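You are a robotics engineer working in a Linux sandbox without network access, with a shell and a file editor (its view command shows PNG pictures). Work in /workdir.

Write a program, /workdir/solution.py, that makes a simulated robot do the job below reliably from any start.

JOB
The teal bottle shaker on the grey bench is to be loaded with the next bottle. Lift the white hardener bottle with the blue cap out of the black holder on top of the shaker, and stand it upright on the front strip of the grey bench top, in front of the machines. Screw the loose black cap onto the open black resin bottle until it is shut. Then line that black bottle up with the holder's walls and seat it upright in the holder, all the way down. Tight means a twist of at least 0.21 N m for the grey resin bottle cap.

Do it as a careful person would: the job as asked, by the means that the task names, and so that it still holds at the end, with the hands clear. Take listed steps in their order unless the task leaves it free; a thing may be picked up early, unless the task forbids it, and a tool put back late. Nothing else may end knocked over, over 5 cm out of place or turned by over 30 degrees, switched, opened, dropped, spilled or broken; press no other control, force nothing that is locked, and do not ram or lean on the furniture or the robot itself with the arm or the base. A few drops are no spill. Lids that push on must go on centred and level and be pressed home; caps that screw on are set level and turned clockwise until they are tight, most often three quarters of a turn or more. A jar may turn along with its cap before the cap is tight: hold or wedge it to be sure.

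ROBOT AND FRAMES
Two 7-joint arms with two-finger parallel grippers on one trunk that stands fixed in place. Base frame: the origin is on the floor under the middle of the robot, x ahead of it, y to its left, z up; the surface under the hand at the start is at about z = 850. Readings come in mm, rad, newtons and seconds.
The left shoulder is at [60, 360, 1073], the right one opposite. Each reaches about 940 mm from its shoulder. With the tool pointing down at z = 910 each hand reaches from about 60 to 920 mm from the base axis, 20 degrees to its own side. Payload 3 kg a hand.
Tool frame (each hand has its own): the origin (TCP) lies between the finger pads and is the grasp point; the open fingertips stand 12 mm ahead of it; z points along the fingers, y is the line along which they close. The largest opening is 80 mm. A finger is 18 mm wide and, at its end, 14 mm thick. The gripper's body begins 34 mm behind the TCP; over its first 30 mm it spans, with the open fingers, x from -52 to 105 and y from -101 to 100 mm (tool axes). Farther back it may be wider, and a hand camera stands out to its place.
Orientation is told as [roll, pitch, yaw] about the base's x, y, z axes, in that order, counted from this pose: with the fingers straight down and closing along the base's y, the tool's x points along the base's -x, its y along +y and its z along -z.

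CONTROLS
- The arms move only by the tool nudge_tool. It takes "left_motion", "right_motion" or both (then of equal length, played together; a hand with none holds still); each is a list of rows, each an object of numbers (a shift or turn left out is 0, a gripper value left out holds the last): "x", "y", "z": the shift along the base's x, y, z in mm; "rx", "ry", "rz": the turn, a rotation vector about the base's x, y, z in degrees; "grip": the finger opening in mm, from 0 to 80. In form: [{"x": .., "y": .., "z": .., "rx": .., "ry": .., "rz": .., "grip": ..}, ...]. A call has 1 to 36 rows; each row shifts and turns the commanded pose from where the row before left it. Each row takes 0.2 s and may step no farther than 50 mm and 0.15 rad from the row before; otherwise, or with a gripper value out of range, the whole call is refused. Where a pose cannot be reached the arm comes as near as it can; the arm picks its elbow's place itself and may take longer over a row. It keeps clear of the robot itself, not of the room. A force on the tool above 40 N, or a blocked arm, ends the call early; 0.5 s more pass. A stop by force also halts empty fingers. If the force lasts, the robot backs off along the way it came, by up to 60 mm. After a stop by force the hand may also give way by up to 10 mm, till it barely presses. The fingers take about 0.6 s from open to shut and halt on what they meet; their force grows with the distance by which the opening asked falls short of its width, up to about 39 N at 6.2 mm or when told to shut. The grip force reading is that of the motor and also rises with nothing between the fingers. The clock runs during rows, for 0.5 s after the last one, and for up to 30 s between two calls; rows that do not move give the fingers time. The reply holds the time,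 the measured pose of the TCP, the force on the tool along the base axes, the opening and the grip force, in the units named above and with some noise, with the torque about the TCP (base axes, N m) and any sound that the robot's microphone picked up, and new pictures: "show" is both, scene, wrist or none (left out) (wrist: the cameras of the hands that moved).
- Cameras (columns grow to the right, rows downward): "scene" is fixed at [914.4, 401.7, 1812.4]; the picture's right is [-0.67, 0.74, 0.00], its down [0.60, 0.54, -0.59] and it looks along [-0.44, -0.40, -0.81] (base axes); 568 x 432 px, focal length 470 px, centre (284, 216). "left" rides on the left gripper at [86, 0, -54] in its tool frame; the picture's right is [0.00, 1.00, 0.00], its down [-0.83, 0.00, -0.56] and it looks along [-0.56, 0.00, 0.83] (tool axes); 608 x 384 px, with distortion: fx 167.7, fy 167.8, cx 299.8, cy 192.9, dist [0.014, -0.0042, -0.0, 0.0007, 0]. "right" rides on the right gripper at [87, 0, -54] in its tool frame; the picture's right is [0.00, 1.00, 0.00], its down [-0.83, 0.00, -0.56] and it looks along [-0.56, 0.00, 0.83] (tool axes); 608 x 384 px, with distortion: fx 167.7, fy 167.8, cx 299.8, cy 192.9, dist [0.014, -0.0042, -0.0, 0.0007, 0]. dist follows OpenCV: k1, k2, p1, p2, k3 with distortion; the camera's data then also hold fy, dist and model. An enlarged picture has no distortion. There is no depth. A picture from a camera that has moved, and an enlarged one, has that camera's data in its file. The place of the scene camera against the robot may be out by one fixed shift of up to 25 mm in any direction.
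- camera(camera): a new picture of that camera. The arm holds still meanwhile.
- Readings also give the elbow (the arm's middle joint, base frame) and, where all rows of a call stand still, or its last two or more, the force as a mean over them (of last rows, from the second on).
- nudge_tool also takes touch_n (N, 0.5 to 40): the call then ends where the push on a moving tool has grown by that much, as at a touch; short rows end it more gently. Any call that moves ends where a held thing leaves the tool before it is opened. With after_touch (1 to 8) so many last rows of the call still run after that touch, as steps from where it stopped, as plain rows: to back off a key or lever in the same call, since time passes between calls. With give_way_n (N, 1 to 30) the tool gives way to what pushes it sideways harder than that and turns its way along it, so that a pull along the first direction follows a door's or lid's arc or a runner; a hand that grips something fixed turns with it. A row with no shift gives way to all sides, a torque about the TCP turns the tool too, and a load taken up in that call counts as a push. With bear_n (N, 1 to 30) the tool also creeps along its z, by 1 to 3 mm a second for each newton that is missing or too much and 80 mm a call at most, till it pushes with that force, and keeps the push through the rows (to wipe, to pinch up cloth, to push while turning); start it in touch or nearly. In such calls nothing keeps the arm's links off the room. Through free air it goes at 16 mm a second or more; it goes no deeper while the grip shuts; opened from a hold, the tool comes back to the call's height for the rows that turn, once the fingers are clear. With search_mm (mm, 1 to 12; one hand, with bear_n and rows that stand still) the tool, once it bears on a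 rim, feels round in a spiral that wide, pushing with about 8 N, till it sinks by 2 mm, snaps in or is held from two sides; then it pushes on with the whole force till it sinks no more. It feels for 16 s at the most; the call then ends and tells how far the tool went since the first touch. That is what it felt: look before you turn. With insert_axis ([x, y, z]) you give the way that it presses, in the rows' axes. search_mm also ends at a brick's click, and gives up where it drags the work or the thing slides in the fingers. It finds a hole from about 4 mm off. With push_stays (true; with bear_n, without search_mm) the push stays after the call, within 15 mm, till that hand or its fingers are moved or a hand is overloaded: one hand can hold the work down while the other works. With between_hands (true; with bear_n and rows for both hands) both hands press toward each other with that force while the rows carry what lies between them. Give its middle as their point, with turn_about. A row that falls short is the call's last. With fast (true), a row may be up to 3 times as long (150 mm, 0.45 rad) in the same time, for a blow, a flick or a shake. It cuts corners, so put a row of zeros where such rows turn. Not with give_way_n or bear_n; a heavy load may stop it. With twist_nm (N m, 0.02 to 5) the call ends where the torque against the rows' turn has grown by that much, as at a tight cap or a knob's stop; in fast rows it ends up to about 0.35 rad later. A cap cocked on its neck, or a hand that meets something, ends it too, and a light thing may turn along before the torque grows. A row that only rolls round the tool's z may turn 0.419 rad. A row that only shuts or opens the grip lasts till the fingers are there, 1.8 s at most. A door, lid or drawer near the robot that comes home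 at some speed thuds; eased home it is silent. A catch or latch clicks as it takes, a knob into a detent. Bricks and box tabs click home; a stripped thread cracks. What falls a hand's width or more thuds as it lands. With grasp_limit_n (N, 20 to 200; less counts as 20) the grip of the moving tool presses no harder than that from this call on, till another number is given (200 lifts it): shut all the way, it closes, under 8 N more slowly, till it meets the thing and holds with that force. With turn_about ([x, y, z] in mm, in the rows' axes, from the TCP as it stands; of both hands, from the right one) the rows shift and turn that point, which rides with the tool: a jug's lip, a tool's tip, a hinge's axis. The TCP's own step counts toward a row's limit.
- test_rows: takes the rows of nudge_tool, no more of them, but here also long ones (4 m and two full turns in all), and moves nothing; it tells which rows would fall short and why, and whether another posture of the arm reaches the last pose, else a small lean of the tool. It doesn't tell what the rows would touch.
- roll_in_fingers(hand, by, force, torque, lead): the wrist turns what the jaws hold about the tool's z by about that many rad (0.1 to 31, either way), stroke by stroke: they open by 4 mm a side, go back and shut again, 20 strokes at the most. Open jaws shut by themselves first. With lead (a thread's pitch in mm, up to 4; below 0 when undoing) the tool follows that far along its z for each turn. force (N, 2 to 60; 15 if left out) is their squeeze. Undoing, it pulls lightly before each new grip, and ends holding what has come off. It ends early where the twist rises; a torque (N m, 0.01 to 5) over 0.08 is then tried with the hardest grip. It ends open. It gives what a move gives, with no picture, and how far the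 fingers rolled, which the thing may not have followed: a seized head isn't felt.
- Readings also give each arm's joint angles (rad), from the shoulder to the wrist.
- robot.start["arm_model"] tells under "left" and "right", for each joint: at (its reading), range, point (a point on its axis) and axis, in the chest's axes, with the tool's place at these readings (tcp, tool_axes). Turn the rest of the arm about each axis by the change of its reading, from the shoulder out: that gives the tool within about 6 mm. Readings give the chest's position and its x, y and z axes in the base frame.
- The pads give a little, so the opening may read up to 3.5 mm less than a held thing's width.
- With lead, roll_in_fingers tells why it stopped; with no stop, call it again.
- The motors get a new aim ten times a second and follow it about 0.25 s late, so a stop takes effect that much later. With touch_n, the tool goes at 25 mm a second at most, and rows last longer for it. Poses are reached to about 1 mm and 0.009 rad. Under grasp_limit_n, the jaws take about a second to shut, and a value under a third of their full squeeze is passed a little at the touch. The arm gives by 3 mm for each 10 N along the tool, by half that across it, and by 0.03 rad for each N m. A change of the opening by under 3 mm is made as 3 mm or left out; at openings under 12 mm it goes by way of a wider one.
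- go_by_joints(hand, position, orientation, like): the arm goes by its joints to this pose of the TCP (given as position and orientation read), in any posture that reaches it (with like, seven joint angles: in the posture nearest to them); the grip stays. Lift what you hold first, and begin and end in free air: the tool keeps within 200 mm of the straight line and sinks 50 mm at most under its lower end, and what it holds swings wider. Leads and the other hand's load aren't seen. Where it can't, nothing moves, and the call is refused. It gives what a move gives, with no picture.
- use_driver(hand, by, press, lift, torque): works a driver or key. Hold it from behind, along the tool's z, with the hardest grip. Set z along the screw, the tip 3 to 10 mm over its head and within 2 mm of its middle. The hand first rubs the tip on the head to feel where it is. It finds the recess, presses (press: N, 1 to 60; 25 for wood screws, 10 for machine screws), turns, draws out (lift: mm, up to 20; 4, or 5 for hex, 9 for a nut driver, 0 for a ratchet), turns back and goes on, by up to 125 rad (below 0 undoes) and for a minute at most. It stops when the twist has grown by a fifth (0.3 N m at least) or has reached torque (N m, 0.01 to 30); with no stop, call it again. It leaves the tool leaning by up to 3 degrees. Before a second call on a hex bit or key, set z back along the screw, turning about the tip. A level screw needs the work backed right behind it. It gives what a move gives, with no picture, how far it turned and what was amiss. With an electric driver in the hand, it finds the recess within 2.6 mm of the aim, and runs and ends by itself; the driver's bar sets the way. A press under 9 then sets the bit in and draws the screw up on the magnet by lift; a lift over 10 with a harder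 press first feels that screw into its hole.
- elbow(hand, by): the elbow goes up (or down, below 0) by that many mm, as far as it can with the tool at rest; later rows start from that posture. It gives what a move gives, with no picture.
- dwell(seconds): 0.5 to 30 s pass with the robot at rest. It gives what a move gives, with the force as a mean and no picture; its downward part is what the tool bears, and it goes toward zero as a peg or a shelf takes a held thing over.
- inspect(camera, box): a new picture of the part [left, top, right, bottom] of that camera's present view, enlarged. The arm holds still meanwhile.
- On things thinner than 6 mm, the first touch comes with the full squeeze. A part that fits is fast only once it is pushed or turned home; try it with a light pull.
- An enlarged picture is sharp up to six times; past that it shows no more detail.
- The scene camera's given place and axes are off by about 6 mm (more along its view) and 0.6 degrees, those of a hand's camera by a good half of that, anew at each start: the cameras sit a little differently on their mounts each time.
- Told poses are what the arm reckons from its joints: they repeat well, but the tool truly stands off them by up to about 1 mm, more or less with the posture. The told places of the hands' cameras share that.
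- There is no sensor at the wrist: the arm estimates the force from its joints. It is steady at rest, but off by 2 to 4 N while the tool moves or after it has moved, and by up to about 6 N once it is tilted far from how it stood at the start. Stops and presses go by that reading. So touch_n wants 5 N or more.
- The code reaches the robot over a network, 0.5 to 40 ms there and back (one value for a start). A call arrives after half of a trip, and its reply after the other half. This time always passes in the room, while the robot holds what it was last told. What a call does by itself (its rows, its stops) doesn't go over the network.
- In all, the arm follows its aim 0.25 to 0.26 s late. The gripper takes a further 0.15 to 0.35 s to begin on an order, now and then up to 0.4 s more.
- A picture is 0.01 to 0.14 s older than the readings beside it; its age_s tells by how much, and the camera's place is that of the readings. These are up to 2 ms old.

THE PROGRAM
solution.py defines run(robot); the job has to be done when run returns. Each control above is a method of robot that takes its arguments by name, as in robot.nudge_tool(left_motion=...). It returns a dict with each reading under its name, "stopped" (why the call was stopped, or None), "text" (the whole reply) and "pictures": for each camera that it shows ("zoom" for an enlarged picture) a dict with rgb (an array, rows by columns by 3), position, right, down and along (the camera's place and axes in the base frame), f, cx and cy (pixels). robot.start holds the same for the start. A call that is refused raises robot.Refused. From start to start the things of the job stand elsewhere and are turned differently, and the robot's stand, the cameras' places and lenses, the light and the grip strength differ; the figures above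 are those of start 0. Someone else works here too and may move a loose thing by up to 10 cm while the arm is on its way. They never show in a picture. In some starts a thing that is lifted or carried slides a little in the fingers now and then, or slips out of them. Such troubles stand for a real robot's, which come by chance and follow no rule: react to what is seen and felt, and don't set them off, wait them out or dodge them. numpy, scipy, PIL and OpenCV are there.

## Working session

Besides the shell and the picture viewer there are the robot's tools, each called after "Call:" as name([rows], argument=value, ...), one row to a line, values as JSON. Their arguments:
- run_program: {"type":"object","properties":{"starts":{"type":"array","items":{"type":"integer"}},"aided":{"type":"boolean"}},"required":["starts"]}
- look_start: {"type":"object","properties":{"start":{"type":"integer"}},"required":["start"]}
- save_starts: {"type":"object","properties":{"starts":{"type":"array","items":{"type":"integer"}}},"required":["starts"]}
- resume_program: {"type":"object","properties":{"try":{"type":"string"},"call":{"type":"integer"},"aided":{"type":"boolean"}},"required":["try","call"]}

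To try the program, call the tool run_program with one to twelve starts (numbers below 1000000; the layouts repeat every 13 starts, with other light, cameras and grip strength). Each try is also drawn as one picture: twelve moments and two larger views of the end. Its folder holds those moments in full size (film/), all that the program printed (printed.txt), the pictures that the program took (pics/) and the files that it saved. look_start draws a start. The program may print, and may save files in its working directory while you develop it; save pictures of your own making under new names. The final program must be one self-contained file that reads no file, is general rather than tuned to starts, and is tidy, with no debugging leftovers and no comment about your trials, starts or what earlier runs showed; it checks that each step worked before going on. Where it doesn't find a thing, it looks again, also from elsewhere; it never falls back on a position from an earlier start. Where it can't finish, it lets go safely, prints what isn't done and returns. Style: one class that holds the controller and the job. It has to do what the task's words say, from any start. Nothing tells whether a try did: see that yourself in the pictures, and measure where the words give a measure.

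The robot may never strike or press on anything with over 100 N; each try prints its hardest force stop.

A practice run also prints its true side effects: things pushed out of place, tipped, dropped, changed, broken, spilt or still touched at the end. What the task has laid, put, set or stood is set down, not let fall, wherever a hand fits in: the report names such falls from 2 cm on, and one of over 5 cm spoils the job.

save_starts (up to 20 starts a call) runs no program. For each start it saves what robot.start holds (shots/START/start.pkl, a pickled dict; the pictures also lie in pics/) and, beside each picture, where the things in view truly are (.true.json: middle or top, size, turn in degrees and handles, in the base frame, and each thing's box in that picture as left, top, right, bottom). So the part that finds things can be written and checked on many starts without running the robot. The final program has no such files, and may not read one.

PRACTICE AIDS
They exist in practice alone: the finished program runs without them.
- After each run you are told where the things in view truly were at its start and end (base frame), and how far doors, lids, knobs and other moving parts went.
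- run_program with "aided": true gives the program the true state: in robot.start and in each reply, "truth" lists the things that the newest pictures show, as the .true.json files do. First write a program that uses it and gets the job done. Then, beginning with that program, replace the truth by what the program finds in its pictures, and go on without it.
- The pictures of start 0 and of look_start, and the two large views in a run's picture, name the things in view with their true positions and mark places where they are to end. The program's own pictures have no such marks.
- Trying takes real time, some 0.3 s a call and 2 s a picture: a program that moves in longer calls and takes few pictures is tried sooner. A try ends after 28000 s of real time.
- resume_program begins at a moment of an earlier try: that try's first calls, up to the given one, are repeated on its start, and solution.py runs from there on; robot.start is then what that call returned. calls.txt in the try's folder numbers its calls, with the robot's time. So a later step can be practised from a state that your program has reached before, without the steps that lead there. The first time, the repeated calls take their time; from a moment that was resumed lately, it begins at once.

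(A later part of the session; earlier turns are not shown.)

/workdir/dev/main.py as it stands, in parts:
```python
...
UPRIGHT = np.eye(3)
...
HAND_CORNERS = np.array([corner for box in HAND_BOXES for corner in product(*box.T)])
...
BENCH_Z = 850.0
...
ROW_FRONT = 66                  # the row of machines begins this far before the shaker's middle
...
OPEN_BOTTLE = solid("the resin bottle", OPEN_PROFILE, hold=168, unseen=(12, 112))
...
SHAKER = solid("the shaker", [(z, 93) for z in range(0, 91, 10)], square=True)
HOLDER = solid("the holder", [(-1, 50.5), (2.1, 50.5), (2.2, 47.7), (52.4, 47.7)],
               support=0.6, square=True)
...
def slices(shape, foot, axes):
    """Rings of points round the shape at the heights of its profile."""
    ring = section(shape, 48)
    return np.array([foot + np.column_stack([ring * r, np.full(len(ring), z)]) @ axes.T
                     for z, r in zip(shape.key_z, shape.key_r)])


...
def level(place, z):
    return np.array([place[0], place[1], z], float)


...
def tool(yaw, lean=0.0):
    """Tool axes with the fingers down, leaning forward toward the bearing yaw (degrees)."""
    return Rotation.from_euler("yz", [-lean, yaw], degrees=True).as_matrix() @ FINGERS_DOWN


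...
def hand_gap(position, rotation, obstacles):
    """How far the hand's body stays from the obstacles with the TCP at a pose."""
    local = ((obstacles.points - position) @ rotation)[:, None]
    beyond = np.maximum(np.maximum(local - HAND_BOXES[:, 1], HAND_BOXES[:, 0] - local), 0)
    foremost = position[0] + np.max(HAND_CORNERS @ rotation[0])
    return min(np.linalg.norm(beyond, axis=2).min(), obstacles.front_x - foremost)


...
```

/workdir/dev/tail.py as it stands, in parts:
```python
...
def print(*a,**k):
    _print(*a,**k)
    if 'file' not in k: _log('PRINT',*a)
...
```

```bash
cd /workdir; sed -n 780,1110p dev/main.py
```

```text
                rotation, upright = grip
                self.grip(54)       # narrow fingers pass by what stands near
                self.descend(hardener.held_at, rotation)
                self.take(self.hardener, upright)
                return upright
            self.draw_bottle_out(hardener, self.obstacles(self.bottle))
        raise RuntimeError("the hand does not get at the lying hardener")

    def raise_bottle(self, bottle):
        """Takes the lying resin bottle a step toward standing on the strip in front of the shaker.

        Too near the machines, it is drawn toward the robot. Taken with the camera on the side of
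        its foot, it is laid down again the other way round. Else it is stood up."""
        along = bottle.axes[:, 2]
        position = bottle.foot + 72 * along + PALM_ROOM * UP
        self.bottle.place = level(position, BENCH_Z)
        grips = [(tool(bearing(way)), lean) for way, lean in ((-along, -90), (along, 0))]
        grips = [grip for grip in grips if can_take(position, grip[0], self.obstacles())]
        if not grips:
            self.draw_bottle_out(bottle, self.obstacles())
            return
        taken_with, lean = grips[0]
        self.descend(position, taken_with)
        if not 64 < self.grip(0) < 76:
            raise RuntimeError("the fingers missed the lying resin bottle")
        aside = np.array([self.spot[0], self.holder[1], position[2] + 62])
        try:
            self.move(position + 62 * UP, taken_with, step=10)
            for rotation in (taken_with, tool(80), tool(135), tool(135, lean)):
                self.move(aside, rotation, step=15)
        finally:
            if self.now["right_grip_width"] > 64:
                self.lower_to_touch(75)
            self.bottle.place = level(self.position(), BENCH_Z)
            self.let_go()
            self.travel(level(self.position(), TRAVEL_Z), tool(135))

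    def stand_by(self):
        """Takes the right hand out of the left one's way, with the resin bottle in its view."""
        self.travel(level(self.bottle.place + [0, -150, 0], self.travel_z()), tool(135, 15))

    def take_from_side(self, height):
        """Shuts the left hand round the resin bottle's axis at a height; gives its opening."""
        for _ in range(ATTEMPTS):
            self.stand_by()
            self.find(self.bottle)
            self.stand_by()
            self.left_grasp = self.bottle.place + height * UP - PALM_ROOM * AHEAD
            self.swing_left(self.left_gate(), SIDE_GRIP, LEFT_SIDE_POSTURE)
            for offset in (60 * UP - 100 * AHEAD, -65 * AHEAD, 0):
                if not self.stands(self.bottle):
                    break
                self.move(self.left_grasp + offset, SIDE_GRIP, 8, "left", touch_n=10)
            else:
                return self.grip(0, "left")
            self.withdraw_left()
        raise RuntimeError("the resin bottle does not stay in its place")

    def left_gate(self):
        """The place from which the left arm swings clear of what stands on the bench."""
        return level(self.left_grasp + [-100, 60, 0], BENCH_Z + 260)

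    def roll_left(self, degrees):
        turn = dict(zip(("rx", "ry", "rz"), (AHEAD * degrees / 15).tolist()))
        self.rows("left", [turn] * 15 + [{}])

    def withdraw_left(self):
        """Backs the left hand off the bottle, and lifts it before it swings over the bench."""
        self.grip(OPEN, "left")
        if apart(self.position("left"), self.left_grasp) < 95:
            behind = level(self.left_grasp - 70 * AHEAD, self.position("left")[2])
            self.move(behind, None, 12, "left")
            self.move(self.left_grasp - 100 * AHEAD + 60 * UP, None, 20, "left")
        if apart(self.position("left"), self.left_grasp) < 150:
            self.move(self.left_gate(), None, 25, "left")
        self.swing_left(LEFT_PARK, FINGERS_DOWN, self.left_parked)
        self.left_grasp = None

    def clear_hands(self):
        """Takes both hands clear, and puts back what the right one holds."""
        if self.load is None and self.now["right_grip_width"] < OPEN - 3:
            self.release()
            self.call("dwell", seconds=1.5)
        self.rise()
        if self.left_grasp is not None:
            self.stand_by()
            self.withdraw_left()
        if self.load is not None:
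            self.lower_onto(self.load.place, self.taken_with)
            self.let_go()
            self.rise()

    # ---- the job

    def survey(self):
        """Finds the things of the job, and measures the camera's mount on the bottle and cap."""
        self.move(LEFT_PARK, hand="left")
        self.left_parked = list(self.now["left_joint angles"])
        self.bottle.place = WORK_AREA
        self.find(self.bottle, 320)
        self.cap.place = self.bottle.place
        self.find(self.cap, 280)
        middle = level((self.bottle.place + self.cap.place) / 2, BENCH_Z + 280)
        caps, bottles = [], []
        for yaw, lean in ((150, 0), (75, 0), (0, 0), (10, 25)):
            self.travel(middle - 2 * lean * turned(yaw)[:, 0], tool(yaw, lean))
            caps.append(self.locate(BLACK_CAP, self.cap.place, 20))
            bottles.append(self.locate(OPEN_BOTTLE, self.bottle.place, 20))
        things = [[seen for seen in sightings if seen] for sightings in (caps, bottles)]
        if min(map(len, things)) < 2 or sum(map(len, things)) < 5:
            raise RuntimeError("too few sightings to measure the camera's mount")
        mount, worst = calibrate(things)
        if worst > 1.0:
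            raise RuntimeError("the sightings of the cap and the bottle do not agree")
        self.mount = mount
        self.hardener.place = level(self.bottle.place + [200, 0, 0], HOLDER_FLOOR_Z)
        self.look_from(self.bottle.place + [100, 0, 0], outward(self.hardener.place))
        self.find(self.hardener, 260)
        self.holder = self.hardener.place
        self.spot = self.choose_spot()

    def choose_spot(self):
        """A free place on the front strip, to the left of the resin bottle."""
        for along, yaw in ((300, 45), (300, 70), (420, 50)):
            near = self.bottle.place + [0, along, 0]
            self.look_from(near, yaw)
            spot = free_spot(self.look(), near, [self.bottle.place, self.cap.place])
            if spot is not None:
                return spot
        raise RuntimeError("no free place shows on the front strip")

    def unload_hardener(self):
        if self.unloaded:
            seen = self.find_bottle(self.hardener)
            self.unloaded = not lies(seen) and abs(seen.foot[0] - self.spot[0]) < 20
            if self.unloaded:
                return
        rotation = self.pick_hardener()
        # Once past the resin bottle it sinks, behind the strip and the small things on it.
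        behind = self.spot + [80, -40, 0]
        self.travel(np.array([behind[0], self.bottle.place[1] + 120, TRAVEL_Z]), rotation)
        for place in (behind, self.spot):
            self.carry_low(place, rotation)
        self.put_down(self.spot, rotation)
        self.unloaded = True
        self.confirm(self.hardener)

    def pick_cap(self):
        """Takes the loose cap clear of the bottle and shaker; tells whether it is right side up."""
        for _ in range(ATTEMPTS):
            self.look_from(self.cap.place, 60)
            cap = self.find(self.cap, lying=True)
            self.travel(level(self.cap.place, BENCH_Z + 280), tool(90))
            self.find(self.bottle)
            obstacles = self.obstacles(self.bottle)
            blocked = [yaw for place, yaw in self.vain_reaches if apart(place, self.cap.place) < 10]
            yaw = None if lies(cap) else clear_yaw([cap.held_at], 0, obstacles, 10, blocked)
            if yaw is not None:
                break
            self.draw_cap_out(cap, obstacles)
        else:
            raise RuntimeError("the cap does not come out into the open")
        place = self.cap.place
        try:
            self.pick(self.cap, tool(yaw))
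        except RuntimeError:
            if self.now["stopped"] and self.now["right_grip_width"] > OPEN - 3:
                self.vain_reaches.append((place, yaw))
            raise
        return not upside_down(cap)

    def set_cap_on_neck(self):
        """Slides the cap in the right hand onto the neck of the held bottle and leaves it there."""
        def sunk():
            return 6 < at_mouth[2] - self.position()[2] < 22

        self.travel(level(self.bottle.place, BENCH_Z + 235), tool(90))
        zoom = self.enlarge(self.look(), OPEN_BOTTLE, self.bottle.place)
        bottle = fit(zoom, OPEN_BOTTLE, self.bottle.place, UPRIGHT, (5, 5, 0, 0.01, 0.01, 0), 4)
        if bottle.support < OPEN_BOTTLE.support:
            raise RuntimeError("the bottle's neck is not to be seen")
        rotation, offset = self.in_hand()
        at_mouth = bottle.held_at - offset
        for height in (20, 8):
            self.move(at_mouth + height * UP, rotation, 10)
        self.lower_to_touch(32)
        for width in (3, 6):
            if not sunk():
                self.rows("right", [{}, {}], bear_n=8, search_mm=width, insert_axis=[0, 0, -1])
        if not sunk():
            raise RuntimeError("the cap did not slide onto the neck")
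        self.bottle.place = level((bottle.held_at + self.position() + offset) / 2, BENCH_Z)
        self.bottle.shape, self.cap_turn = SHUT_BOTTLE, 0.0
        self.release()

    def turn_cap_over(self):
        """The left hand takes the upturned cap off the bottle's mouth and lays it back rolled."""
        opening = self.take_from_side(OPEN_BOTTLE.hold + 10)
        self.cap.place = self.bottle.place      # where to look for it, should it fall
        if opening < ROUND_CAP:
            raise RuntimeError("the left hand missed the cap")
        self.move(self.left_grasp + 25 * UP, SIDE_GRIP, 8, "left")
        self.move(self.left_grasp + 30 * UP - 15 * AHEAD, SIDE_GRIP, 8, "left")
        self.roll_left(180)
        for height in (20, 8):
            self.move(self.left_grasp + height * UP, SIDE_GRIP @ turned(180), 10, "left")
        if not self.lower_to_touch(32, "left") or self.now["left_grip_width"] < ROUND_CAP:
            raise RuntimeError("the left hand did not get the cap onto the neck")
        self.bottle.shape, self.cap_turn = SHUT_BOTTLE, 0.0
        self.withdraw_left()

    def screw_cap(self):
        """Turns the cap on the held bottle clockwise, and proves its twist at the wrist."""
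        self.travel(self.bottle.place + (OPEN_BOTTLE.hold + 1) * UP, tool(90))
        if self.grip(0) < ROUND_CAP:
            self.bottle.shape, self.cap.place = OPEN_BOTTLE, self.bottle.place
            raise RuntimeError("there is no cap on the neck")
        for _ in range(2):
            reply = self.call("roll_in_fingers", hand="right", by=9, force=20, torque=0.35, lead=3)
            self.cap_turn += reply["fingers rolled"]
            if reply["stopped"]:
                break
        if self.cap_turn < LEAST_TURN:
            self.call("roll_in_fingers", hand="right", by=-7, force=20, torque=1, lead=-3)
            self.cap_turn = 0.0
            if self.holding():
                self.lower_to_touch(20)
            raise RuntimeError("the cap was cocked on the neck")
        if self.grip(0) < ROUND_CAP:
            raise RuntimeError("the cap is not between the fingers")
        stopped = self.rows("right", [{"rz": -1.5}] * 24, twist_nm=TIGHT_NM)
        self.release()
        if "torque" not in (stopped or ""):
            raise RuntimeError("the cap did not get tight")

    def shut_bottle(self):
        cap_on_bench = self.bottle.shape is OPEN_BOTTLE and self.cap.place[2] == BENCH_Z
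        if cap_on_bench and not self.pick_cap():
            self.put_down(self.bottle.place + OPEN_BOTTLE.hold * UP, tool(90))
        if self.bottle.shape is OPEN_BOTTLE and self.load is None:
            self.turn_cap_over()
        if not 64 < self.take_from_side(60) < 76:
            raise RuntimeError("the left hand missed the resin bottle")
        if self.load is not None:
            self.set_cap_on_neck()
        self.screw_cap()

    def measure_holder(self):
        yaw = outward(self.holder)
        for back, lean in ((50, 20), (90, 35)):
            eye = level(self.holder - back * turned(yaw)[:, 0], HOLDER_FLOOR_Z + 210)
            self.travel(eye, tool(yaw, lean))
            zoom = self.enlarge(self.look(), HOLDER, self.holder)
            seen = fit(zoom, HOLDER, self.holder, UPRIGHT, (15, 15, 1, 0, 0, 0.1), 14)
            if seen.support > HOLDER.support:
                self.holder, self.walls = level(seen.foot, HOLDER_FLOOR_Z), bearing(seen.axes[:, 0])
                return
        raise RuntimeError("the empty holder is not to be seen")

    def turn_to_walls(self):
        """The least turn (degrees) that brings the resin bottle's label square to a wall."""
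        for yaw in (20, 110, -50):
            eye = level(self.bottle.place - 70 * turned(yaw)[:, 0], BENCH_Z + 225)
            self.travel(eye, tool(yaw, 10))
            label = label_bearing(self.confirm(self.bottle))
            if label is not None:
                return to_quarter_turn(label - self.walls)
        raise RuntimeError("the resin bottle's label is not to be seen")

    def seat_bottle(self):
        if self.walls is None:
            self.measure_holder()
        for _ in range(ATTEMPTS):
            on_bench = self.bottle.place[2] == BENCH_Z
            self.bottle.shape = SHUT_BOTTLE if on_bench else SEATED_BOTTLE
            bottle = self.find_bottle(self.bottle)
            if not lies(bottle):
                break
            self.raise_bottle(bottle)
        else:
            raise RuntimeError("the hand does not get at the lying resin bottle")
        # A bottle that is in the holder already came there lined up, and is only seated anew.
        yaw = outward(self.holder)
        self.pick(self.bottle, tool(yaw - (self.turn_to_walls() if on_bench else 0), 35))
        if on_bench and apart(self.bottle.place, self.apron()) < 135:
            self.carry_low(self.apron(), tool(yaw, 35))
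        self.put_down(self.holder, tool(yaw, 35))
        self.bottle.shape = SEATED_BOTTLE
        seen = self.confirm(self.bottle)
        if tilt(seen.axes) > 4 or abs(seen.foot[2] - HOLDER_FLOOR_Z) > 4:
            raise RuntimeError("the resin bottle is not upright on the holder's floor")

    def attempt(self, name, step):
        """Tries a step with clear hands until it works; tells whether it did."""
        for _ in range(ATTEMPTS):
            try:
                self.clear_hands()
                step()
                return True
            except (RuntimeError, self.robot.Refused) as trouble:
                print(f"Could not {name}: {trouble}")
        return False

    def run(self):
        steps = [("find the things of the job", self.survey),
                 ("stand the hardener on the front strip", self.unload_hardener),
                 ("screw the cap onto the resin bottle", self.shut_bottle),
                 ("seat the resin bottle in the holder", self.seat_bottle),
                 ("see that the hardener still stands on the strip", self.unload_hardener)]
        while steps and self.attempt(*steps[0]):
            steps.pop(0)
        undone = [name for name, _ in steps]
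        if not self.attempt("take the hands clear", self.rise):
            undone.append("take the hands clear")
        print("Not done: " + "; ".join(undone) if undone else "The shaker is loaded.")


def run(robot):
    ShakerLoader(robot).run()
```

```bash
cd /workdir; dev/mk.sh dev; cat dev/show.sh; cat dev/inj_resume.py; echo ------; cat dev/state.py; echo ------; cat dev/inj_cap.py; echo ------; cat dev/inj_hard.py; echo -----; cat dev/inj_drop.py; ls; ls runs 2>/dev/null | tail -20
```

```text
1160 solution.py
#!/bin/bash
# compact view of a run's log
grep -vE ' fit.*(in_hand|sup 0\.[0-2])' /workdir/runs/$1/log.txt | grep -vE '^\[[0-9]+ [0-9]+s\] R >(travel|grip|release|lower)' | sed -E "s/shut_bottle>//; s/the force on the tool changed.*/touch/; s/grey resin //; s/d0 \[[^]]*\] //" | cut -c1-${2:-150}

# resume in seat_bottle after the resin bottle's slip: STATE = {bottle start place: (mount, X0, Y0)}
def _survey(self):
    tcp=self.position(); key=min(STATE,key=lambda k: apart(k,tcp)); m,X0,Y0=STATE[key]
    self.left_parked=list(self.now["left_joint angles"]); self.mount=np.r_[m[:3],np.radians(m[3:])]
    self.bottle.place=level(tcp,850); self.bottle.shape=SHUT_BOTTLE; self.cap.place=np.array([X0-10.,Y0-610,850])
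    self.holder=np.array([X0+230.,Y0-550,946]); self.strip_x=X0; self.hardener.place=np.array([X0+1.,Y0-122,850]); self.unloaded=True
ShakerLoader.survey=_survey
ShakerLoader.shut_bottle=lambda self: None
_uh=ShakerLoader.unload_hardener; _first=[1]
def _unload(self):
    if _first: _first.pop(); return
    _uh(self)
ShakerLoader.unload_hardener=_unload
def INJECT(me,robot,control,k,where):
    if 'drag' in where and control=='nudge_tool': _log('R',where.split('drag')[-1],me.position(),np.round(me.now['right_joint angles'],2).tolist(),me.now['right_grip_width'],me.now['right_contact_force'])
------
STATE={(589,-120):([-2.2,-2.1,2.4,-0.11,-0.04,0.13],560,360),(564,-86):([-2.7,3.5,0.7,0.27,0.26,-0.14],560,360)}
------

# resume after a cap drop: STATE = {tcp at the drop: (mount, bottle, X0, Y0)}
STATE={(617,-251,1054):([-2.9,-0.9,3.5,0.05,-0.39,0.04],(631,-104),610,360),
(561,-240,1055):([0.1,1.6,-1.1,0.1,0.34,0.16],(565,-86),560,360),
(499,-249,1039):([1.4,1.4,5.9,-0.05,0.08,0.19],(533,-105),510,360),
(557,-228,1185):([0.2,1.4,-1.1,0.06,0.31,0.21],(565,-86),560,360),
(510,-242,1186):([2.4,-0.4,4.3,0.26,0.13,-0.1],(513,-120),510,360),
(550,-298,1185):([2.7,-0.2,-5.5,-0.02,0.12,-0.12],(554,-168),560,310)}
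def _survey(self):
    tcp=np.array(self.robot.start["right_position"]); key=min(STATE,key=lambda k: np.linalg.norm(k-tcp)); m,b,X0,Y0=STATE[key]
    self.left_parked=list(self.now["left_joint angles"]); self.mount=np.r_[m[:3],np.radians(m[3:])]
    self.bottle.place=level(b,850); self.cap.place=level(tcp,850)
    self.holder=np.array([X0+230.,Y0-550,946]); self.strip_x=X0; self.hardener.place=np.array([X0+1.,Y0-122,850]); self.unloaded=True
ShakerLoader.survey=_survey
_uh=ShakerLoader.unload_hardener; _first=[1]
def _unload(self):
    if _first: _first.pop(); return
    _uh(self)
ShakerLoader.unload_hardener=_unload
def _seat(self): pass
ShakerLoader.seat_bottle=_seat
def INJECT(me,robot,control,k,where):
    if 'drag' in where and control=='nudge_tool': _log('R',where.split('drag')[-1],me.position(),np.round(np.degrees(me.now['right_orientation'])),me.now['right_grip_width'],me.now['right_contact_force'])
------

# resumed after the hardener toppled
def _survey(me):
    m,X0,Y0,b=CASE
    me.mount=np.r_[m[:3],np.radians(m[3:])]; me.holder=np.array([X0+230.,Y0-550,946]); me.spot=np.array([X0+1.,Y0-123,850])
    me.bottle.place=level(b,850); me.cap.place=np.array([X0-10.,Y0-610,850]); me.left_parked=list(me.now["left_joint angles"])
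    me.hardener.place=level(me.position()+60*turned(outward(me.position()))[:,0],850)
ShakerLoader.survey=_survey
def INJECT(me,robot,control,k,where):
    if control=='nudge_tool' and 'right_motion' in k: _log('R',where[-30:],me.position(),np.round(me.now['right_joint angles'],2).tolist(),np.array(me.now['right_elbow']),me.now['right_grip_width'])
-----

# drops a chosen load some seconds after its lift-off
_inj={}
def INJECT(me,robot,control,k,where):
    if 'rng' not in _inj:
        rng=_inj['rng']=np.random.default_rng(int(abs(sum(robot.start['right_position'])*1000+sum(robot.start['left_position'])*77)))
        _inj['who']=WHO[rng.integers(len(WHO))]; _inj['t']=rng.uniform(*WHEN); _log('INJ plan',_inj['who'],_inj['t'])
    if _inj.get('done'):
        if STOP and control!='dwell' and me.load is None and _inj['done']==1:
            robot.dwell(seconds=4); me.now.update(robot.nudge_tool(right_motion=[{'grip':80}])); _inj['done']=2
            me.rise(); r=robot.camera(camera='scene'); r2=robot.camera(camera='right')
            for t in r['truth']+r2['truth']:
                if t['name'] in('grey resin bottle','hardener bottle'): _print('AFTER',t['name'],t['centre'],'tilt',t.get('tilt'))
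            raise KeyboardInterrupt
        return
    if me.load is None or control!='nudge_tool' or 'right_motion' not in k or me.load is not getattr(me,_inj['who']): return
    t0=_inj.setdefault('t0',me.now['time_s']); rows=k['right_motion']
    n=int((_inj['t']-(me.now['time_s']-t0))/0.2)
    if n<len(rows):
        k['right_motion']=rows[:max(n,0)]+[{'grip':50},{},{},{'grip':0},{},{}]; k.pop('touch_n',None); _inj['done']=1
        _print('INJ drop',_inj['who'],round(_inj['t'],1),where)
_run0=run
def run(robot):
    try: _run0(robot)
    except KeyboardInterrupt: pass
dev
pics
runs
shots
solution.py
start0
summ.py
v
039_start508
039_start509
039_start510
039_start511
040_start520
040_start521
040_start522
040_start523
040_start524
040_start525
040_start526
040_start527
040_start528
040_start529
040_start530
040_start531
041_start531
042_start527
043_start527
044_start527
```

Call:
run_program(starts=[540,541,542,543], aided=true)

```text
start 540: the program ran to its end; ended at 237 s after 149 calls; force stops 0; side effects: none; picture: runs/045_start540/film.png
truly, at the start (base frame, mm): hardener bottle middle [740.0, -190.0, 1020.0], turned 90.0 degrees; resin bench front edge top [510.0, 360.0, 850.0], turned -90.0 degrees; grey resin bottle middle [533.0, -105.0, 934.0], turned -131.0 degrees; bottle shaker holder well top [740.0, -190.0, 946.0], turned -90.0 degrees; hardener bottle cap middle [740.0, -190.0, 1087.0], turned 90.0 degrees; ultrasonic cleaner lid middle [754.0, 130.0, 1005.0], turned to -0.0 degrees (shut 0.0, open 95.0); bottle shaker holder middle [740.0, -190.0, 960.0], slid to -0.0 (shut -8.0, open 8.0); bottle shaker mix button middle [645.0, -175.0, 898.0], slid to -0.0 (shut 0.0, open 3.0); curing chamber door middle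 [662.0, 466.0, 1044.0], turned to 0.0 degrees (shut 0.0, open 110.0); bottle shaker power switch middle [645.0, -135.0, 902.0], turned to -7.0 degrees (shut -7.0, open 7.0); ultrasonic cleaner power switch middle [673.0, 200.0, 902.0], turned to -7.0 degrees (shut -7.0, open 7.0); grey resin bottle cap middle [500.0, -250.0, 860.0], turned 90.0 degrees; bottle shaker plug middle [690.0, -345.0, 882.0], turned 90.0 degrees; ultrasonic cleaner clean button middle [674.0, 155.0, 898.0], slid to -0.0 (shut 0.0, open 3.0); stirring stick middle [646.0, -460.0, 920.0], turned 90.0 degrees; bottle shaker middle [740.0, -190.0, 892.0], turned -90.0 degrees
truly, at the end (base frame, mm): hardener bottle middle [500.0, 235.0, 924.0], turned 130.0 degrees; resin bench front edge top [510.0, 360.0, 850.0], turned -90.0 degrees; grey resin bottle middle [740.0, -190.0, 1030.0], turned -91.0 degrees; bottle shaker holder well top [740.0, -190.0, 946.0], turned -90.0 degrees; hardener bottle cap middle [500.0, 235.0, 991.0], turned 130.0 degrees; sooty hot end middle [520.0, 150.0, 873.0], turned -90.0 degrees; ultrasonic cleaner lid middle [754.0, 130.0, 1005.0], turned to -0.0 degrees (shut 0.0, open 95.0); sooty hot end middle [520.0, 80.0, 873.0], turned -90.0 degrees; ultrasonic cleaner power switch middle [673.0, 200.0, 902.0], turned to -7.0 degrees (shut -7.0, open 7.0); ultrasonic cleaner clean button middle [674.0, 155.0, 898.0], slid to -0.0 (shut 0.0, open 3.0); curing chamber door middle [662.0, 466.0, 1044.0], turned to 0.0 degrees (shut 0.0, open 110.0); washed resin rabbit middle [514.0, 510.0, 882.0], turned -90.0 degrees; washed resin castle middle [510.0, 410.0, 882.0], turned -90.0 degrees
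truly, parts that move: ultrasonic cleaner lid turns from 0 (shut) to 95 (open) degrees: -0 at the start, -0 to -0 on the way, -0 at the end; bottle shaker holder slides from -8 (shut) to 8 (open) mm: -0 at the start, -0 to -0 on the way, -0 at the end; bottle shaker mix button slides from 0 (shut) to 3 (open) mm: -0 at the start, -0 to -0 on the way, -0 at the end; curing chamber door turns from 0 (shut) to 110 (open) degrees: 0 at the start, 0 to 0 on the way, 0 at the end; bottle shaker power switch turns from -7 (shut) to 7 (open) degrees: -7 at the start, -7 to -7 on the way, -7 at the end; ultrasonic cleaner power switch turns from -7 (shut) to 7 (open) degrees: -7 at the start, -7 to -7 on the way, -7 at the end; ultrasonic cleaner clean button slides from 0 (shut) to 3 (open) mm: -0 at the start, -0 to -0 on the way, -0 at the end; vacuum pot power switch turns from -7 (shut) to 7 (open) degrees: -7 at the start, -7 to -7 on the way, -7 at the end
The shaker is loaded.

start 541: the program ran to its end; ended at 182 s after 148 calls; force stops 0; side effects: none; picture: runs/045_start541/film.png
truly, at the start (base frame, mm): hardener bottle middle [740.0, -190.0, 1020.0], turned 90.0 degrees; resin bench front edge top [510.0, 360.0, 850.0], turned -90.0 degrees; grey resin bottle middle [532.0, -93.0, 934.0], turned 99.0 degrees; ultrasonic cleaner lid middle [754.0, 130.0, 1005.0], turned to -0.0 degrees (shut 0.0, open 95.0); hardener bottle cap middle [740.0, -190.0, 1087.0], turned 90.0 degrees; ultrasonic cleaner power switch middle [673.0, 200.0, 902.0], turned to -7.0 degrees (shut -7.0, open 7.0); ultrasonic cleaner clean button middle [674.0, 155.0, 898.0], slid to -0.0 (shut 0.0, open 3.0); stirring stick middle [646.0, -460.0, 920.0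], turned 90.0 degrees; curing chamber door middle [662.0, 466.0, 1044.0], turned to 0.0 degrees (shut 0.0, open 110.0); grey resin bottle cap middle [500.0, -250.0, 860.0], turned 90.0 degrees; sooty hot end middle [520.0, 150.0, 873.0], turned -90.0 degrees; sooty hot end middle [520.0, 80.0, 873.0], turned -90.0 degrees; mixing cup middle [520.0, -530.0, 893.0], turned -110.0 degrees; stirrer pot middle [630.0, -460.0, 890.0], turned 90.0 degrees; bottle shaker holder middle [740.0, -190.0, 960.0], slid to -0.0 (shut -8.0, open 8.0); bottle shaker plug middle [690.0, -345.0, 882.0], turned 90.0 degrees
truly, at the end (base frame, mm): hardener bottle middle [510.0, 237.0, 924.0], turned 129.0 degrees; resin bench front edge top [510.0, 360.0, 850.0], turned -90.0 degrees; grey resin bottle middle [532.0, -93.0, 934.0], turned 99.0 degrees; bottle shaker holder well top [740.0, -190.0, 946.0], turned -90.0 degrees; bottle shaker holder middle [740.0, -190.0, 960.0], slid to 0.1 (shut -8.0, open 8.0); bottle shaker mix button middle [645.0, -175.0, 898.0], slid to -0.0 (shut 0.0, open 3.0); bottle shaker power switch middle [645.0, -135.0, 902.0], turned to -7.0 degrees (shut -7.0, open 7.0); grey resin bottle cap middle [563.0, -203.0, 860.0], turned -159.0 degrees; bottle shaker middle [740.0, -190.0, 892.0], turned -90.0 degrees; bottle shaker plug middle [690.0, -345.0, 882.0], turned 90.0 degrees; stirring stick middle [646.0, -460.0, 920.0], turned 90.0 degrees; stirrer pot middle [630.0, -460.0, 890.0], turned 90.0 degrees; bottle shaker cord middle [781.0, -315.0, 865.0]; curing chamber door middle [662.0, 466.0, 1044.0], turned to 0.0 degrees (shut 0.0, open 110.0); washed resin rabbit middle [514.0, 510.0, 882.0], turned -90.0 degrees; ultrasonic cleaner lid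 middle [754.0, 130.0, 1005.0], turned to -0.0 degrees (shut 0.0, open 95.0)
truly, parts that move: ultrasonic cleaner lid turns from 0 (shut) to 95 (open) degrees: -0 at the start, -0 to -0 on the way, -0 at the end; ultrasonic cleaner power switch turns from -7 (shut) to 7 (open) degrees: -7 at the start, -7 to -7 on the way, -7 at the end; ultrasonic cleaner clean button slides from 0 (shut) to 3 (open) mm: -0 at the start, -0 to -0 on the way, -0 at the end; curing chamber door turns from 0 (shut) to 110 (open) degrees: 0 at the start, 0 to 0 on the way, 0 at the end; bottle shaker holder slides from -8 (shut) to 8 (open) mm: -0 at the start, -0 to 0.1 on the way, 0.1 at the end; bottle shaker mix button slides from 0 (shut) to 3 (open) mm: -0 at the start, -0 to -0 on the way, -0 at the end; bottle shaker power switch turns from -7 (shut) to 7 (open) degrees: -7 at the start, -7 to -7 on the way, -7 at the end; vacuum pot power switch turns from -7 (shut) to 7 (open) degrees: -7 at the start, -7 to -7 on the way, -7 at the end
Could not screw the cap onto the resin bottle: the black cap slipped out of the fingers
Could not screw the cap onto the resin bottle: the black cap slipped out of the fingers
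Could not screw the cap onto the resin bottle: there is no room for the hand at the fallen thing
Could not screw the cap onto the resin bottle: there is no room for the hand at the fallen thing
Could not screw the cap onto the resin bottle: there is no room for the hand at the fallen thing
Could not screw the cap onto the resin bottle: there is no room for the hand at the fallen thing
Could not screw the cap onto the resin bottle: there is no room for the hand at the fallen thing
Could not screw the cap onto the resin bottle: there is no room for the hand at the fallen thing
Not done: screw the cap onto the resin bottle; seat the resin bottle in the holder; see that the hardener still stands on the strip

start 542: the program ran to its end; ended at 236 s after 149 calls; force stops 0; side effects: none; picture: runs/045_start542/film.png
truly, at the start (base frame, mm): hardener bottle middle [740.0, -190.0, 1020.0], turned 90.0 degrees; resin bench front edge top [510.0, 360.0, 850.0], turned -90.0 degrees; grey resin bottle middle [514.0, -119.0, 934.0], turned 30.0 degrees; ultrasonic cleaner lid middle [754.0, 130.0, 1005.0], turned to -0.0 degrees (shut 0.0, open 95.0); hardener bottle cap middle [740.0, -190.0, 1087.0], turned 90.0 degrees; ultrasonic cleaner power switch middle [673.0, 200.0, 902.0], turned to -7.0 degrees (shut -7.0, open 7.0); ultrasonic cleaner clean button middle [674.0, 155.0, 898.0], slid to -0.0 (shut 0.0, open 3.0); curing chamber door middle [662.0, 466.0, 1044.0], turned to 0.0 degrees (shut 0.0, open 110.0); sooty hot end middle [520.0, 150.0, 873.0], turned -90.0 degrees; sooty hot end middle [520.0, 80.0, 873.0], turned -90.0 degrees; grey resin bottle cap middle [500.0, -250.0, 860.0], turned 90.0 degrees; bottle shaker mix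 button middle [645.0, -175.0, 898.0], slid to -0.0 (shut 0.0, open 3.0); bottle shaker holder middle [740.0, -190.0, 960.0], slid to -0.0 (shut -8.0, open 8.0); bottle shaker power switch middle [645.0, -135.0, 902.0], turned to -7.0 degrees (shut -7.0, open 7.0); bottle shaker plug middle [690.0, -345.0, 882.0], turned 90.0 degrees; stirring stick middle [646.0, -460.0, 920.0], turned 90.0 degrees
truly, at the end (base frame, mm): hardener bottle middle [510.0, 236.0, 924.0], turned 129.0 degrees; resin bench front edge top [510.0, 360.0, 850.0], turned -90.0 degrees; grey resin bottle middle [739.0, -190.0, 1030.0], turned 0.0 degrees; hardener bottle cap middle [510.0, 236.0, 991.0], turned 129.0 degrees; sooty hot end middle [520.0, 150.0, 873.0], turned -90.0 degrees; ultrasonic cleaner lid middle [754.0, 130.0, 1005.0], turned to -0.0 degrees (shut 0.0, open 95.0); sooty hot end middle [520.0, 80.0, 873.0], turned -90.0 degrees; ultrasonic cleaner power switch middle [673.0, 200.0, 902.0], turned to -7.0 degrees (shut -7.0, open 7.0); ultrasonic cleaner clean button middle [674.0, 155.0, 898.0], slid to -0.0 (shut 0.0, open 3.0); curing chamber door middle [662.0, 466.0, 1044.0], turned to 0.0 degrees (shut 0.0, open 110.0); washed resin rabbit middle [514.0, 510.0, 882.0], turned -90.0 degrees; washed resin castle middle [510.0, 410.0, 882.0], turned -90.0 degrees
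truly, parts that move: ultrasonic cleaner lid turns from 0 (shut) to 95 (open) degrees: -0 at the start, -0 to -0 on the way, -0 at the end; ultrasonic cleaner power switch turns from -7 (shut) to 7 (open) degrees: -7 at the start, -7 to -7 on the way, -7 at the end; ultrasonic cleaner clean button slides from 0 (shut) to 3 (open) mm: -0 at the start, -0 to -0 on the way, -0 at the end; curing chamber door turns from 0 (shut) to 110 (open) degrees: 0 at the start, 0 to 0 on the way, 0 at the end; bottle shaker mix button slides from 0 (shut) to 3 (open) mm: -0 at the start, -0 to -0 on the way, -0 at the end; bottle shaker holder slides from -8 (shut) to 8 (open) mm: -0 at the start, -0.1 to -0 on the way, -0.1 at the end; bottle shaker power switch turns from -7 (shut) to 7 (open) degrees: -7 at the start, -7 to -7 on the way, -7 at the end; vacuum pot power switch turns from -7 (shut) to 7 (open) degrees: -7 at the start, -7 to -7 on the way, -7 at the end
The shaker is loaded.

start 543: the program ran to its end; ended at 236 s after 149 calls; force stops 0; side effects: none; picture: runs/045_start543/film.png
truly, at the start (base frame, mm): hardener bottle middle [840.0, -190.0, 1020.0], turned 90.0 degrees; resin bench front edge top [610.0, 360.0, 850.0], turned -90.0 degrees; grey resin bottle middle [616.0, -84.0, 934.0], turned 171.0 degrees; hardener bottle cap middle [840.0, -190.0, 1087.0], turned 90.0 degrees; grey resin bottle cap middle [600.0, -250.0, 860.0], turned 90.0 degrees; stirring stick middle [746.0, -460.0, 920.0], turned 90.0 degrees; mixing cup middle [620.0, -530.0, 893.0], turned -110.0 degrees; stirrer pot middle [730.0, -460.0, 890.0], turned 90.0 degrees; sooty hot end middle [620.0, 80.0, 873.0], turned -90.0 degrees; sooty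 hot end middle [620.0, 150.0, 873.0], turned -90.0 degrees; bottle shaker plug middle [790.0, -345.0, 882.0], turned 90.0 degrees; bottle shaker mix button middle [745.0, -175.0, 898.0], slid to -0.0 (shut 0.0, open 3.0); bottle shaker holder middle [840.0, -190.0, 960.0], slid to -0.0 (shut -8.0, open 8.0); mixing cup middle [620.0, -620.0, 893.0], turned -82.0 degrees; bottle shaker power switch middle [745.0, -135.0, 902.0], turned to -7.0 degrees (shut -7.0, open 7.0)
truly, at the end (base frame, mm): hardener bottle middle [612.0, 237.0, 924.0], turned 124.0 degrees; resin bench front edge top [610.0, 360.0, 850.0], turned -90.0 degrees; grey resin bottle middle [841.0, -190.0, 1030.0], turned -180.0 degrees; bottle shaker holder well top [840.0, -190.0, 946.0], turned -90.0 degrees; hardener bottle cap middle [612.0, 237.0, 991.0], turned 124.0 degrees; sooty hot end middle [620.0, 150.0, 873.0], turned -90.0 degrees; sooty hot end middle [620.0, 80.0, 873.0], turned -90.0 degrees; ultrasonic cleaner lid middle [854.0, 130.0, 1005.0], turned to -0.0 degrees (shut 0.0, open 95.0); ultrasonic cleaner clean button middle [774.0, 155.0, 898.0], slid to -0.0 (shut 0.0, open 3.0); ultrasonic cleaner power switch middle [774.0, 200.0, 902.0], turned to -7.0 degrees (shut -7.0, open 7.0)
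truly, parts that move: bottle shaker mix button slides from 0 (shut) to 3 (open) mm: -0 at the start, -0 to -0 on the way, -0 at the end; bottle shaker holder slides from -8 (shut) to 8 (open) mm: -0 at the start, -0 to 0.4 on the way, 0.4 at the end; bottle shaker power switch turns from -7 (shut) to 7 (open) degrees: -7 at the start, -7 to -7 on the way, -7 at the end; ultrasonic cleaner lid turns from 0 (shut) to 95 (open) degrees: -0 at the start, -0 to -0 on the way, -0 at the end; ultrasonic cleaner clean button slides from 0 (shut) to 3 (open) mm: -0 at the start, -0 to -0 on the way, -0 at the end; ultrasonic cleaner power switch turns from -7 (shut) to 7 (open) degrees: -7 at the start, -7 to -7 on the way, -7 at the end; vacuum pot power switch turns from -7 (shut) to 7 (open) degrees: -7 at the start, -7 to -7 on the way, -7 at the end; curing chamber door turns from 0 (shut) to 110 (open) degrees: 0 at the start, 0 to 0 on the way, 0 at the end
The shaker is loaded.
```

```bash
cd /workdir; dev/show.sh 045_start541 170 | sed -n 18,90p
```

```text
[65 76s] fit16 pick_cap>find>locate black cap [ 500.2 -249.9  850.2] tilt 0.7 sup 1.00 err [ 0.  -0.   0.2] ttilt 0
[69 79s] fit17 pick_cap>find>locate resin bottle [532.6 -93.7 850.5] tilt 0.2 sup 0.75 err [ 0.  -0.4  0.5] ttilt 0
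[73 92s] fit18 pick_cap>pick>confirm>stands>locate black cap [ 500.6 -250.3  851. ] tilt 0.0 sup 1.00 err [ 0.6 -0.3  1. ] ttilt 0
[77 99s] SLID bottle cap [  55.1  -20.4 -150.3    0. ] was [ 0.5 -0.6 -5.8  0. ] tcp [ 499.9 -249.6 1010.3]
[77 99s] nudge_tool take_from_side>stand_by>travel>rise [ 499.9 -249.6 1010.3] w 0.0 ['stopped in row 6 (right hand): the held thing left the tool; the commanded pose is 
[77 99s] PRINT Could not screw the cap onto the resin bottle: the black cap slipped out of the fingers
[83 107s] fit19 pick_cap>find>locate black cap [ 555.4 -269.7  850.2] tilt 0.4 sup 1.00 err [0.3 0.3 0.2] ttilt 180
[87 111s] fit20 pick_cap>find>locate resin bottle [532.2 -92.5 850. ] tilt 0.1 sup 0.87 err [-0.   0.4  0. ] ttilt 0
[92 127s] fit21 pick_cap>pick>confirm>stands>locate black cap [ 555.2 -270.3  851.3] tilt 0.2 sup 1.00 err [ 0.2 -0.3  1.3] ttilt 180
[97 136s] SLID bottle cap [  16.5   -0.5 -218.2    0. ] was [-0.6 -0.6 -6.3  0. ] tcp [ 546.5 -202.5 1078.2]
[97 136s] nudge_tool put_down>lower_onto>travel [ 546.5 -202.5 1078.2] w 28.4 ['heard: thud', 'stopped in row 5 (right hand): the held thing left the tool; the commanded 
[97 136s] PRINT Could not screw the cap onto the resin bottle: the black cap slipped out of the fingers
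[103 143s] fit22 pick_cap>find>locate black cap [ 563.2 -203.6  850.2] tilt 0.5 sup 1.00 err [ 0.1 -0.6  0.2] ttilt 0
[107 147s] fit23 pick_cap>find>locate resin bottle [532.6 -93.4 850.5] tilt 0.2 sup 0.89 err [ 0.  -0.1  0.5] ttilt 0
[107 147s] PRINT Could not screw the cap onto the resin bottle: there is no room for the hand at the fallen thing
[111 150s] fit24 pick_cap>find>locate black cap [ 562.6 -204.   850.5] tilt 0.5 sup 1.00 err [-0.5 -1.1  0.5] ttilt 0
[115 154s] fit25 pick_cap>find>locate resin bottle [532.6 -93.2 850.2] tilt 0.2 sup 0.89 err [0.2 0.  0.2] ttilt 0
[115 154s] PRINT Could not screw the cap onto the resin bottle: there is no room for the hand at the fallen thing
[119 157s] fit26 pick_cap>find>locate black cap [ 562.8 -203.4  850.4] tilt 0.5 sup 1.00 err [-0.3 -0.5  0.4] ttilt 0
[123 160s] fit27 pick_cap>find>locate resin bottle [532.5 -92.9 850.4] tilt 0.1 sup 0.89 err [0.1 0.2 0.4] ttilt 0
[123 160s] PRINT Could not screw the cap onto the resin bottle: there is no room for the hand at the fallen thing
[127 164s] fit28 pick_cap>find>locate black cap [ 562.9 -203.8  850.3] tilt 0.6 sup 1.00 err [-0.2 -0.9  0.3] ttilt 0
[131 167s] fit29 pick_cap>find>locate resin bottle [532.7 -93.1 850.3] tilt 0.2 sup 0.91 err [0.2 0.  0.3] ttilt 0
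[131 167s] PRINT Could not screw the cap onto the resin bottle: there is no room for the hand at the fallen thing
[135 170s] fit30 pick_cap>find>locate black cap [ 562.6 -203.6  850.3] tilt 0.5 sup 1.00 err [-0.5 -0.7  0.3] ttilt 0
[139 174s] fit31 pick_cap>find>locate resin bottle [532.6 -93.3 850.2] tilt 0.2 sup 0.87 err [ 0.2 -0.   0.2] ttilt 0
[139 174s] PRINT Could not screw the cap onto the resin bottle: there is no room for the hand at the fallen thing
[143 177s] fit32 pick_cap>find>locate black cap [ 562.8 -203.3  850.5] tilt 0.6 sup 1.00 err [-0.3 -0.4  0.5] ttilt 0
[147 181s] fit33 pick_cap>find>locate resin bottle [532.6 -93.3 850.4] tilt 0.2 sup 0.89 err [ 0.2 -0.   0.4] ttilt 0
[147 181s] PRINT Could not screw the cap onto the resin bottle: there is no room for the hand at the fallen thing
[148 182s] PRINT Not done: screw the cap onto the resin bottle; seat the resin bottle in the holder; see that the hardener still stands on the strip
```

View /workdir/runs/045_start541/film.png

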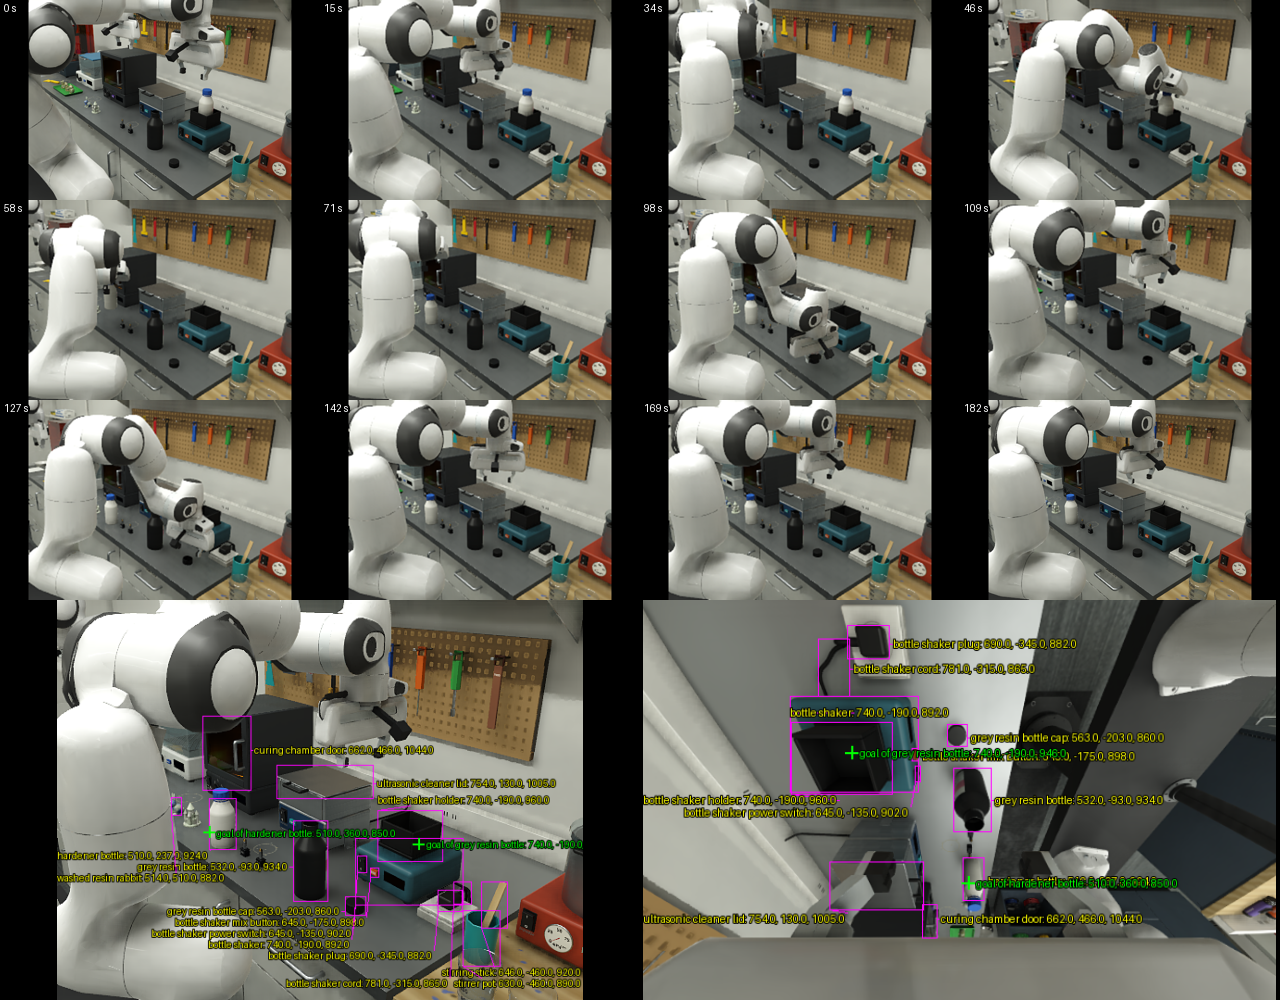

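```bash
cd /workdir; cat > dev/t10.py <<'E'
import sys; sys.path.insert(0,'dev')
from main import *
def obst(holder,b):
    solids=[(SHAKER,level(holder,BENCH_Z)),(HOLDER,holder),(OPEN_BOTTLE,b)]
    return SimpleNamespace(points=np.vstack([slices(s,f,UPRIGHT) for s,f in solids]).reshape(-1,3),front_x=holder[0]-ROW_FRONT)
def st(yaw,lean,roll): return tool(yaw,lean)@Rotation.from_euler('x',roll,degrees=True).as_matrix()
holder=np.array([740,-190,946.]); b=np.array([532,-93,850.]); o=obst(holder,b)
top=np.array([563,-203,880.])
for lean,roll in [(0,0),(30,0),(15,0),(0,20),(0,-20),(20,15),(20,-15),(15,20),(15,-20),(0,28),(0,-28),(-20,0),(-35,0),(-50,0)]:
    g=[hand_gap(top,st(y,lean,roll),o) for y in range(-90,270,10)]
    print(lean,roll,'low %.0f'%(top[2]+np.min(HAND_CORNERS@st(0,lean,roll)[2])-850),' '.join('%d:%.0f'%(y,x) for y,x in zip(range(-90,270,10),g) if x>3))
E
python dev/t10.py
```

```text
0 0 low 64 
30 0 low 4 
15 0 low 34 
0 20 low 27 80:4 90:6 100:4
0 -20 low 27 
20 15 low 14 60:7 70:4
20 -15 low 14 
15 20 low 14 60:11 70:11 80:7
15 -20 low 14 
0 28 low 13 70:5 80:15 90:21 100:17 110:14 120:12 130:5
0 -28 low 13 -50:7 -40:7 10:5
-20 0 low 44 
-35 0 low 28 220:3
-50 0 low 12 210:5 220:15
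```

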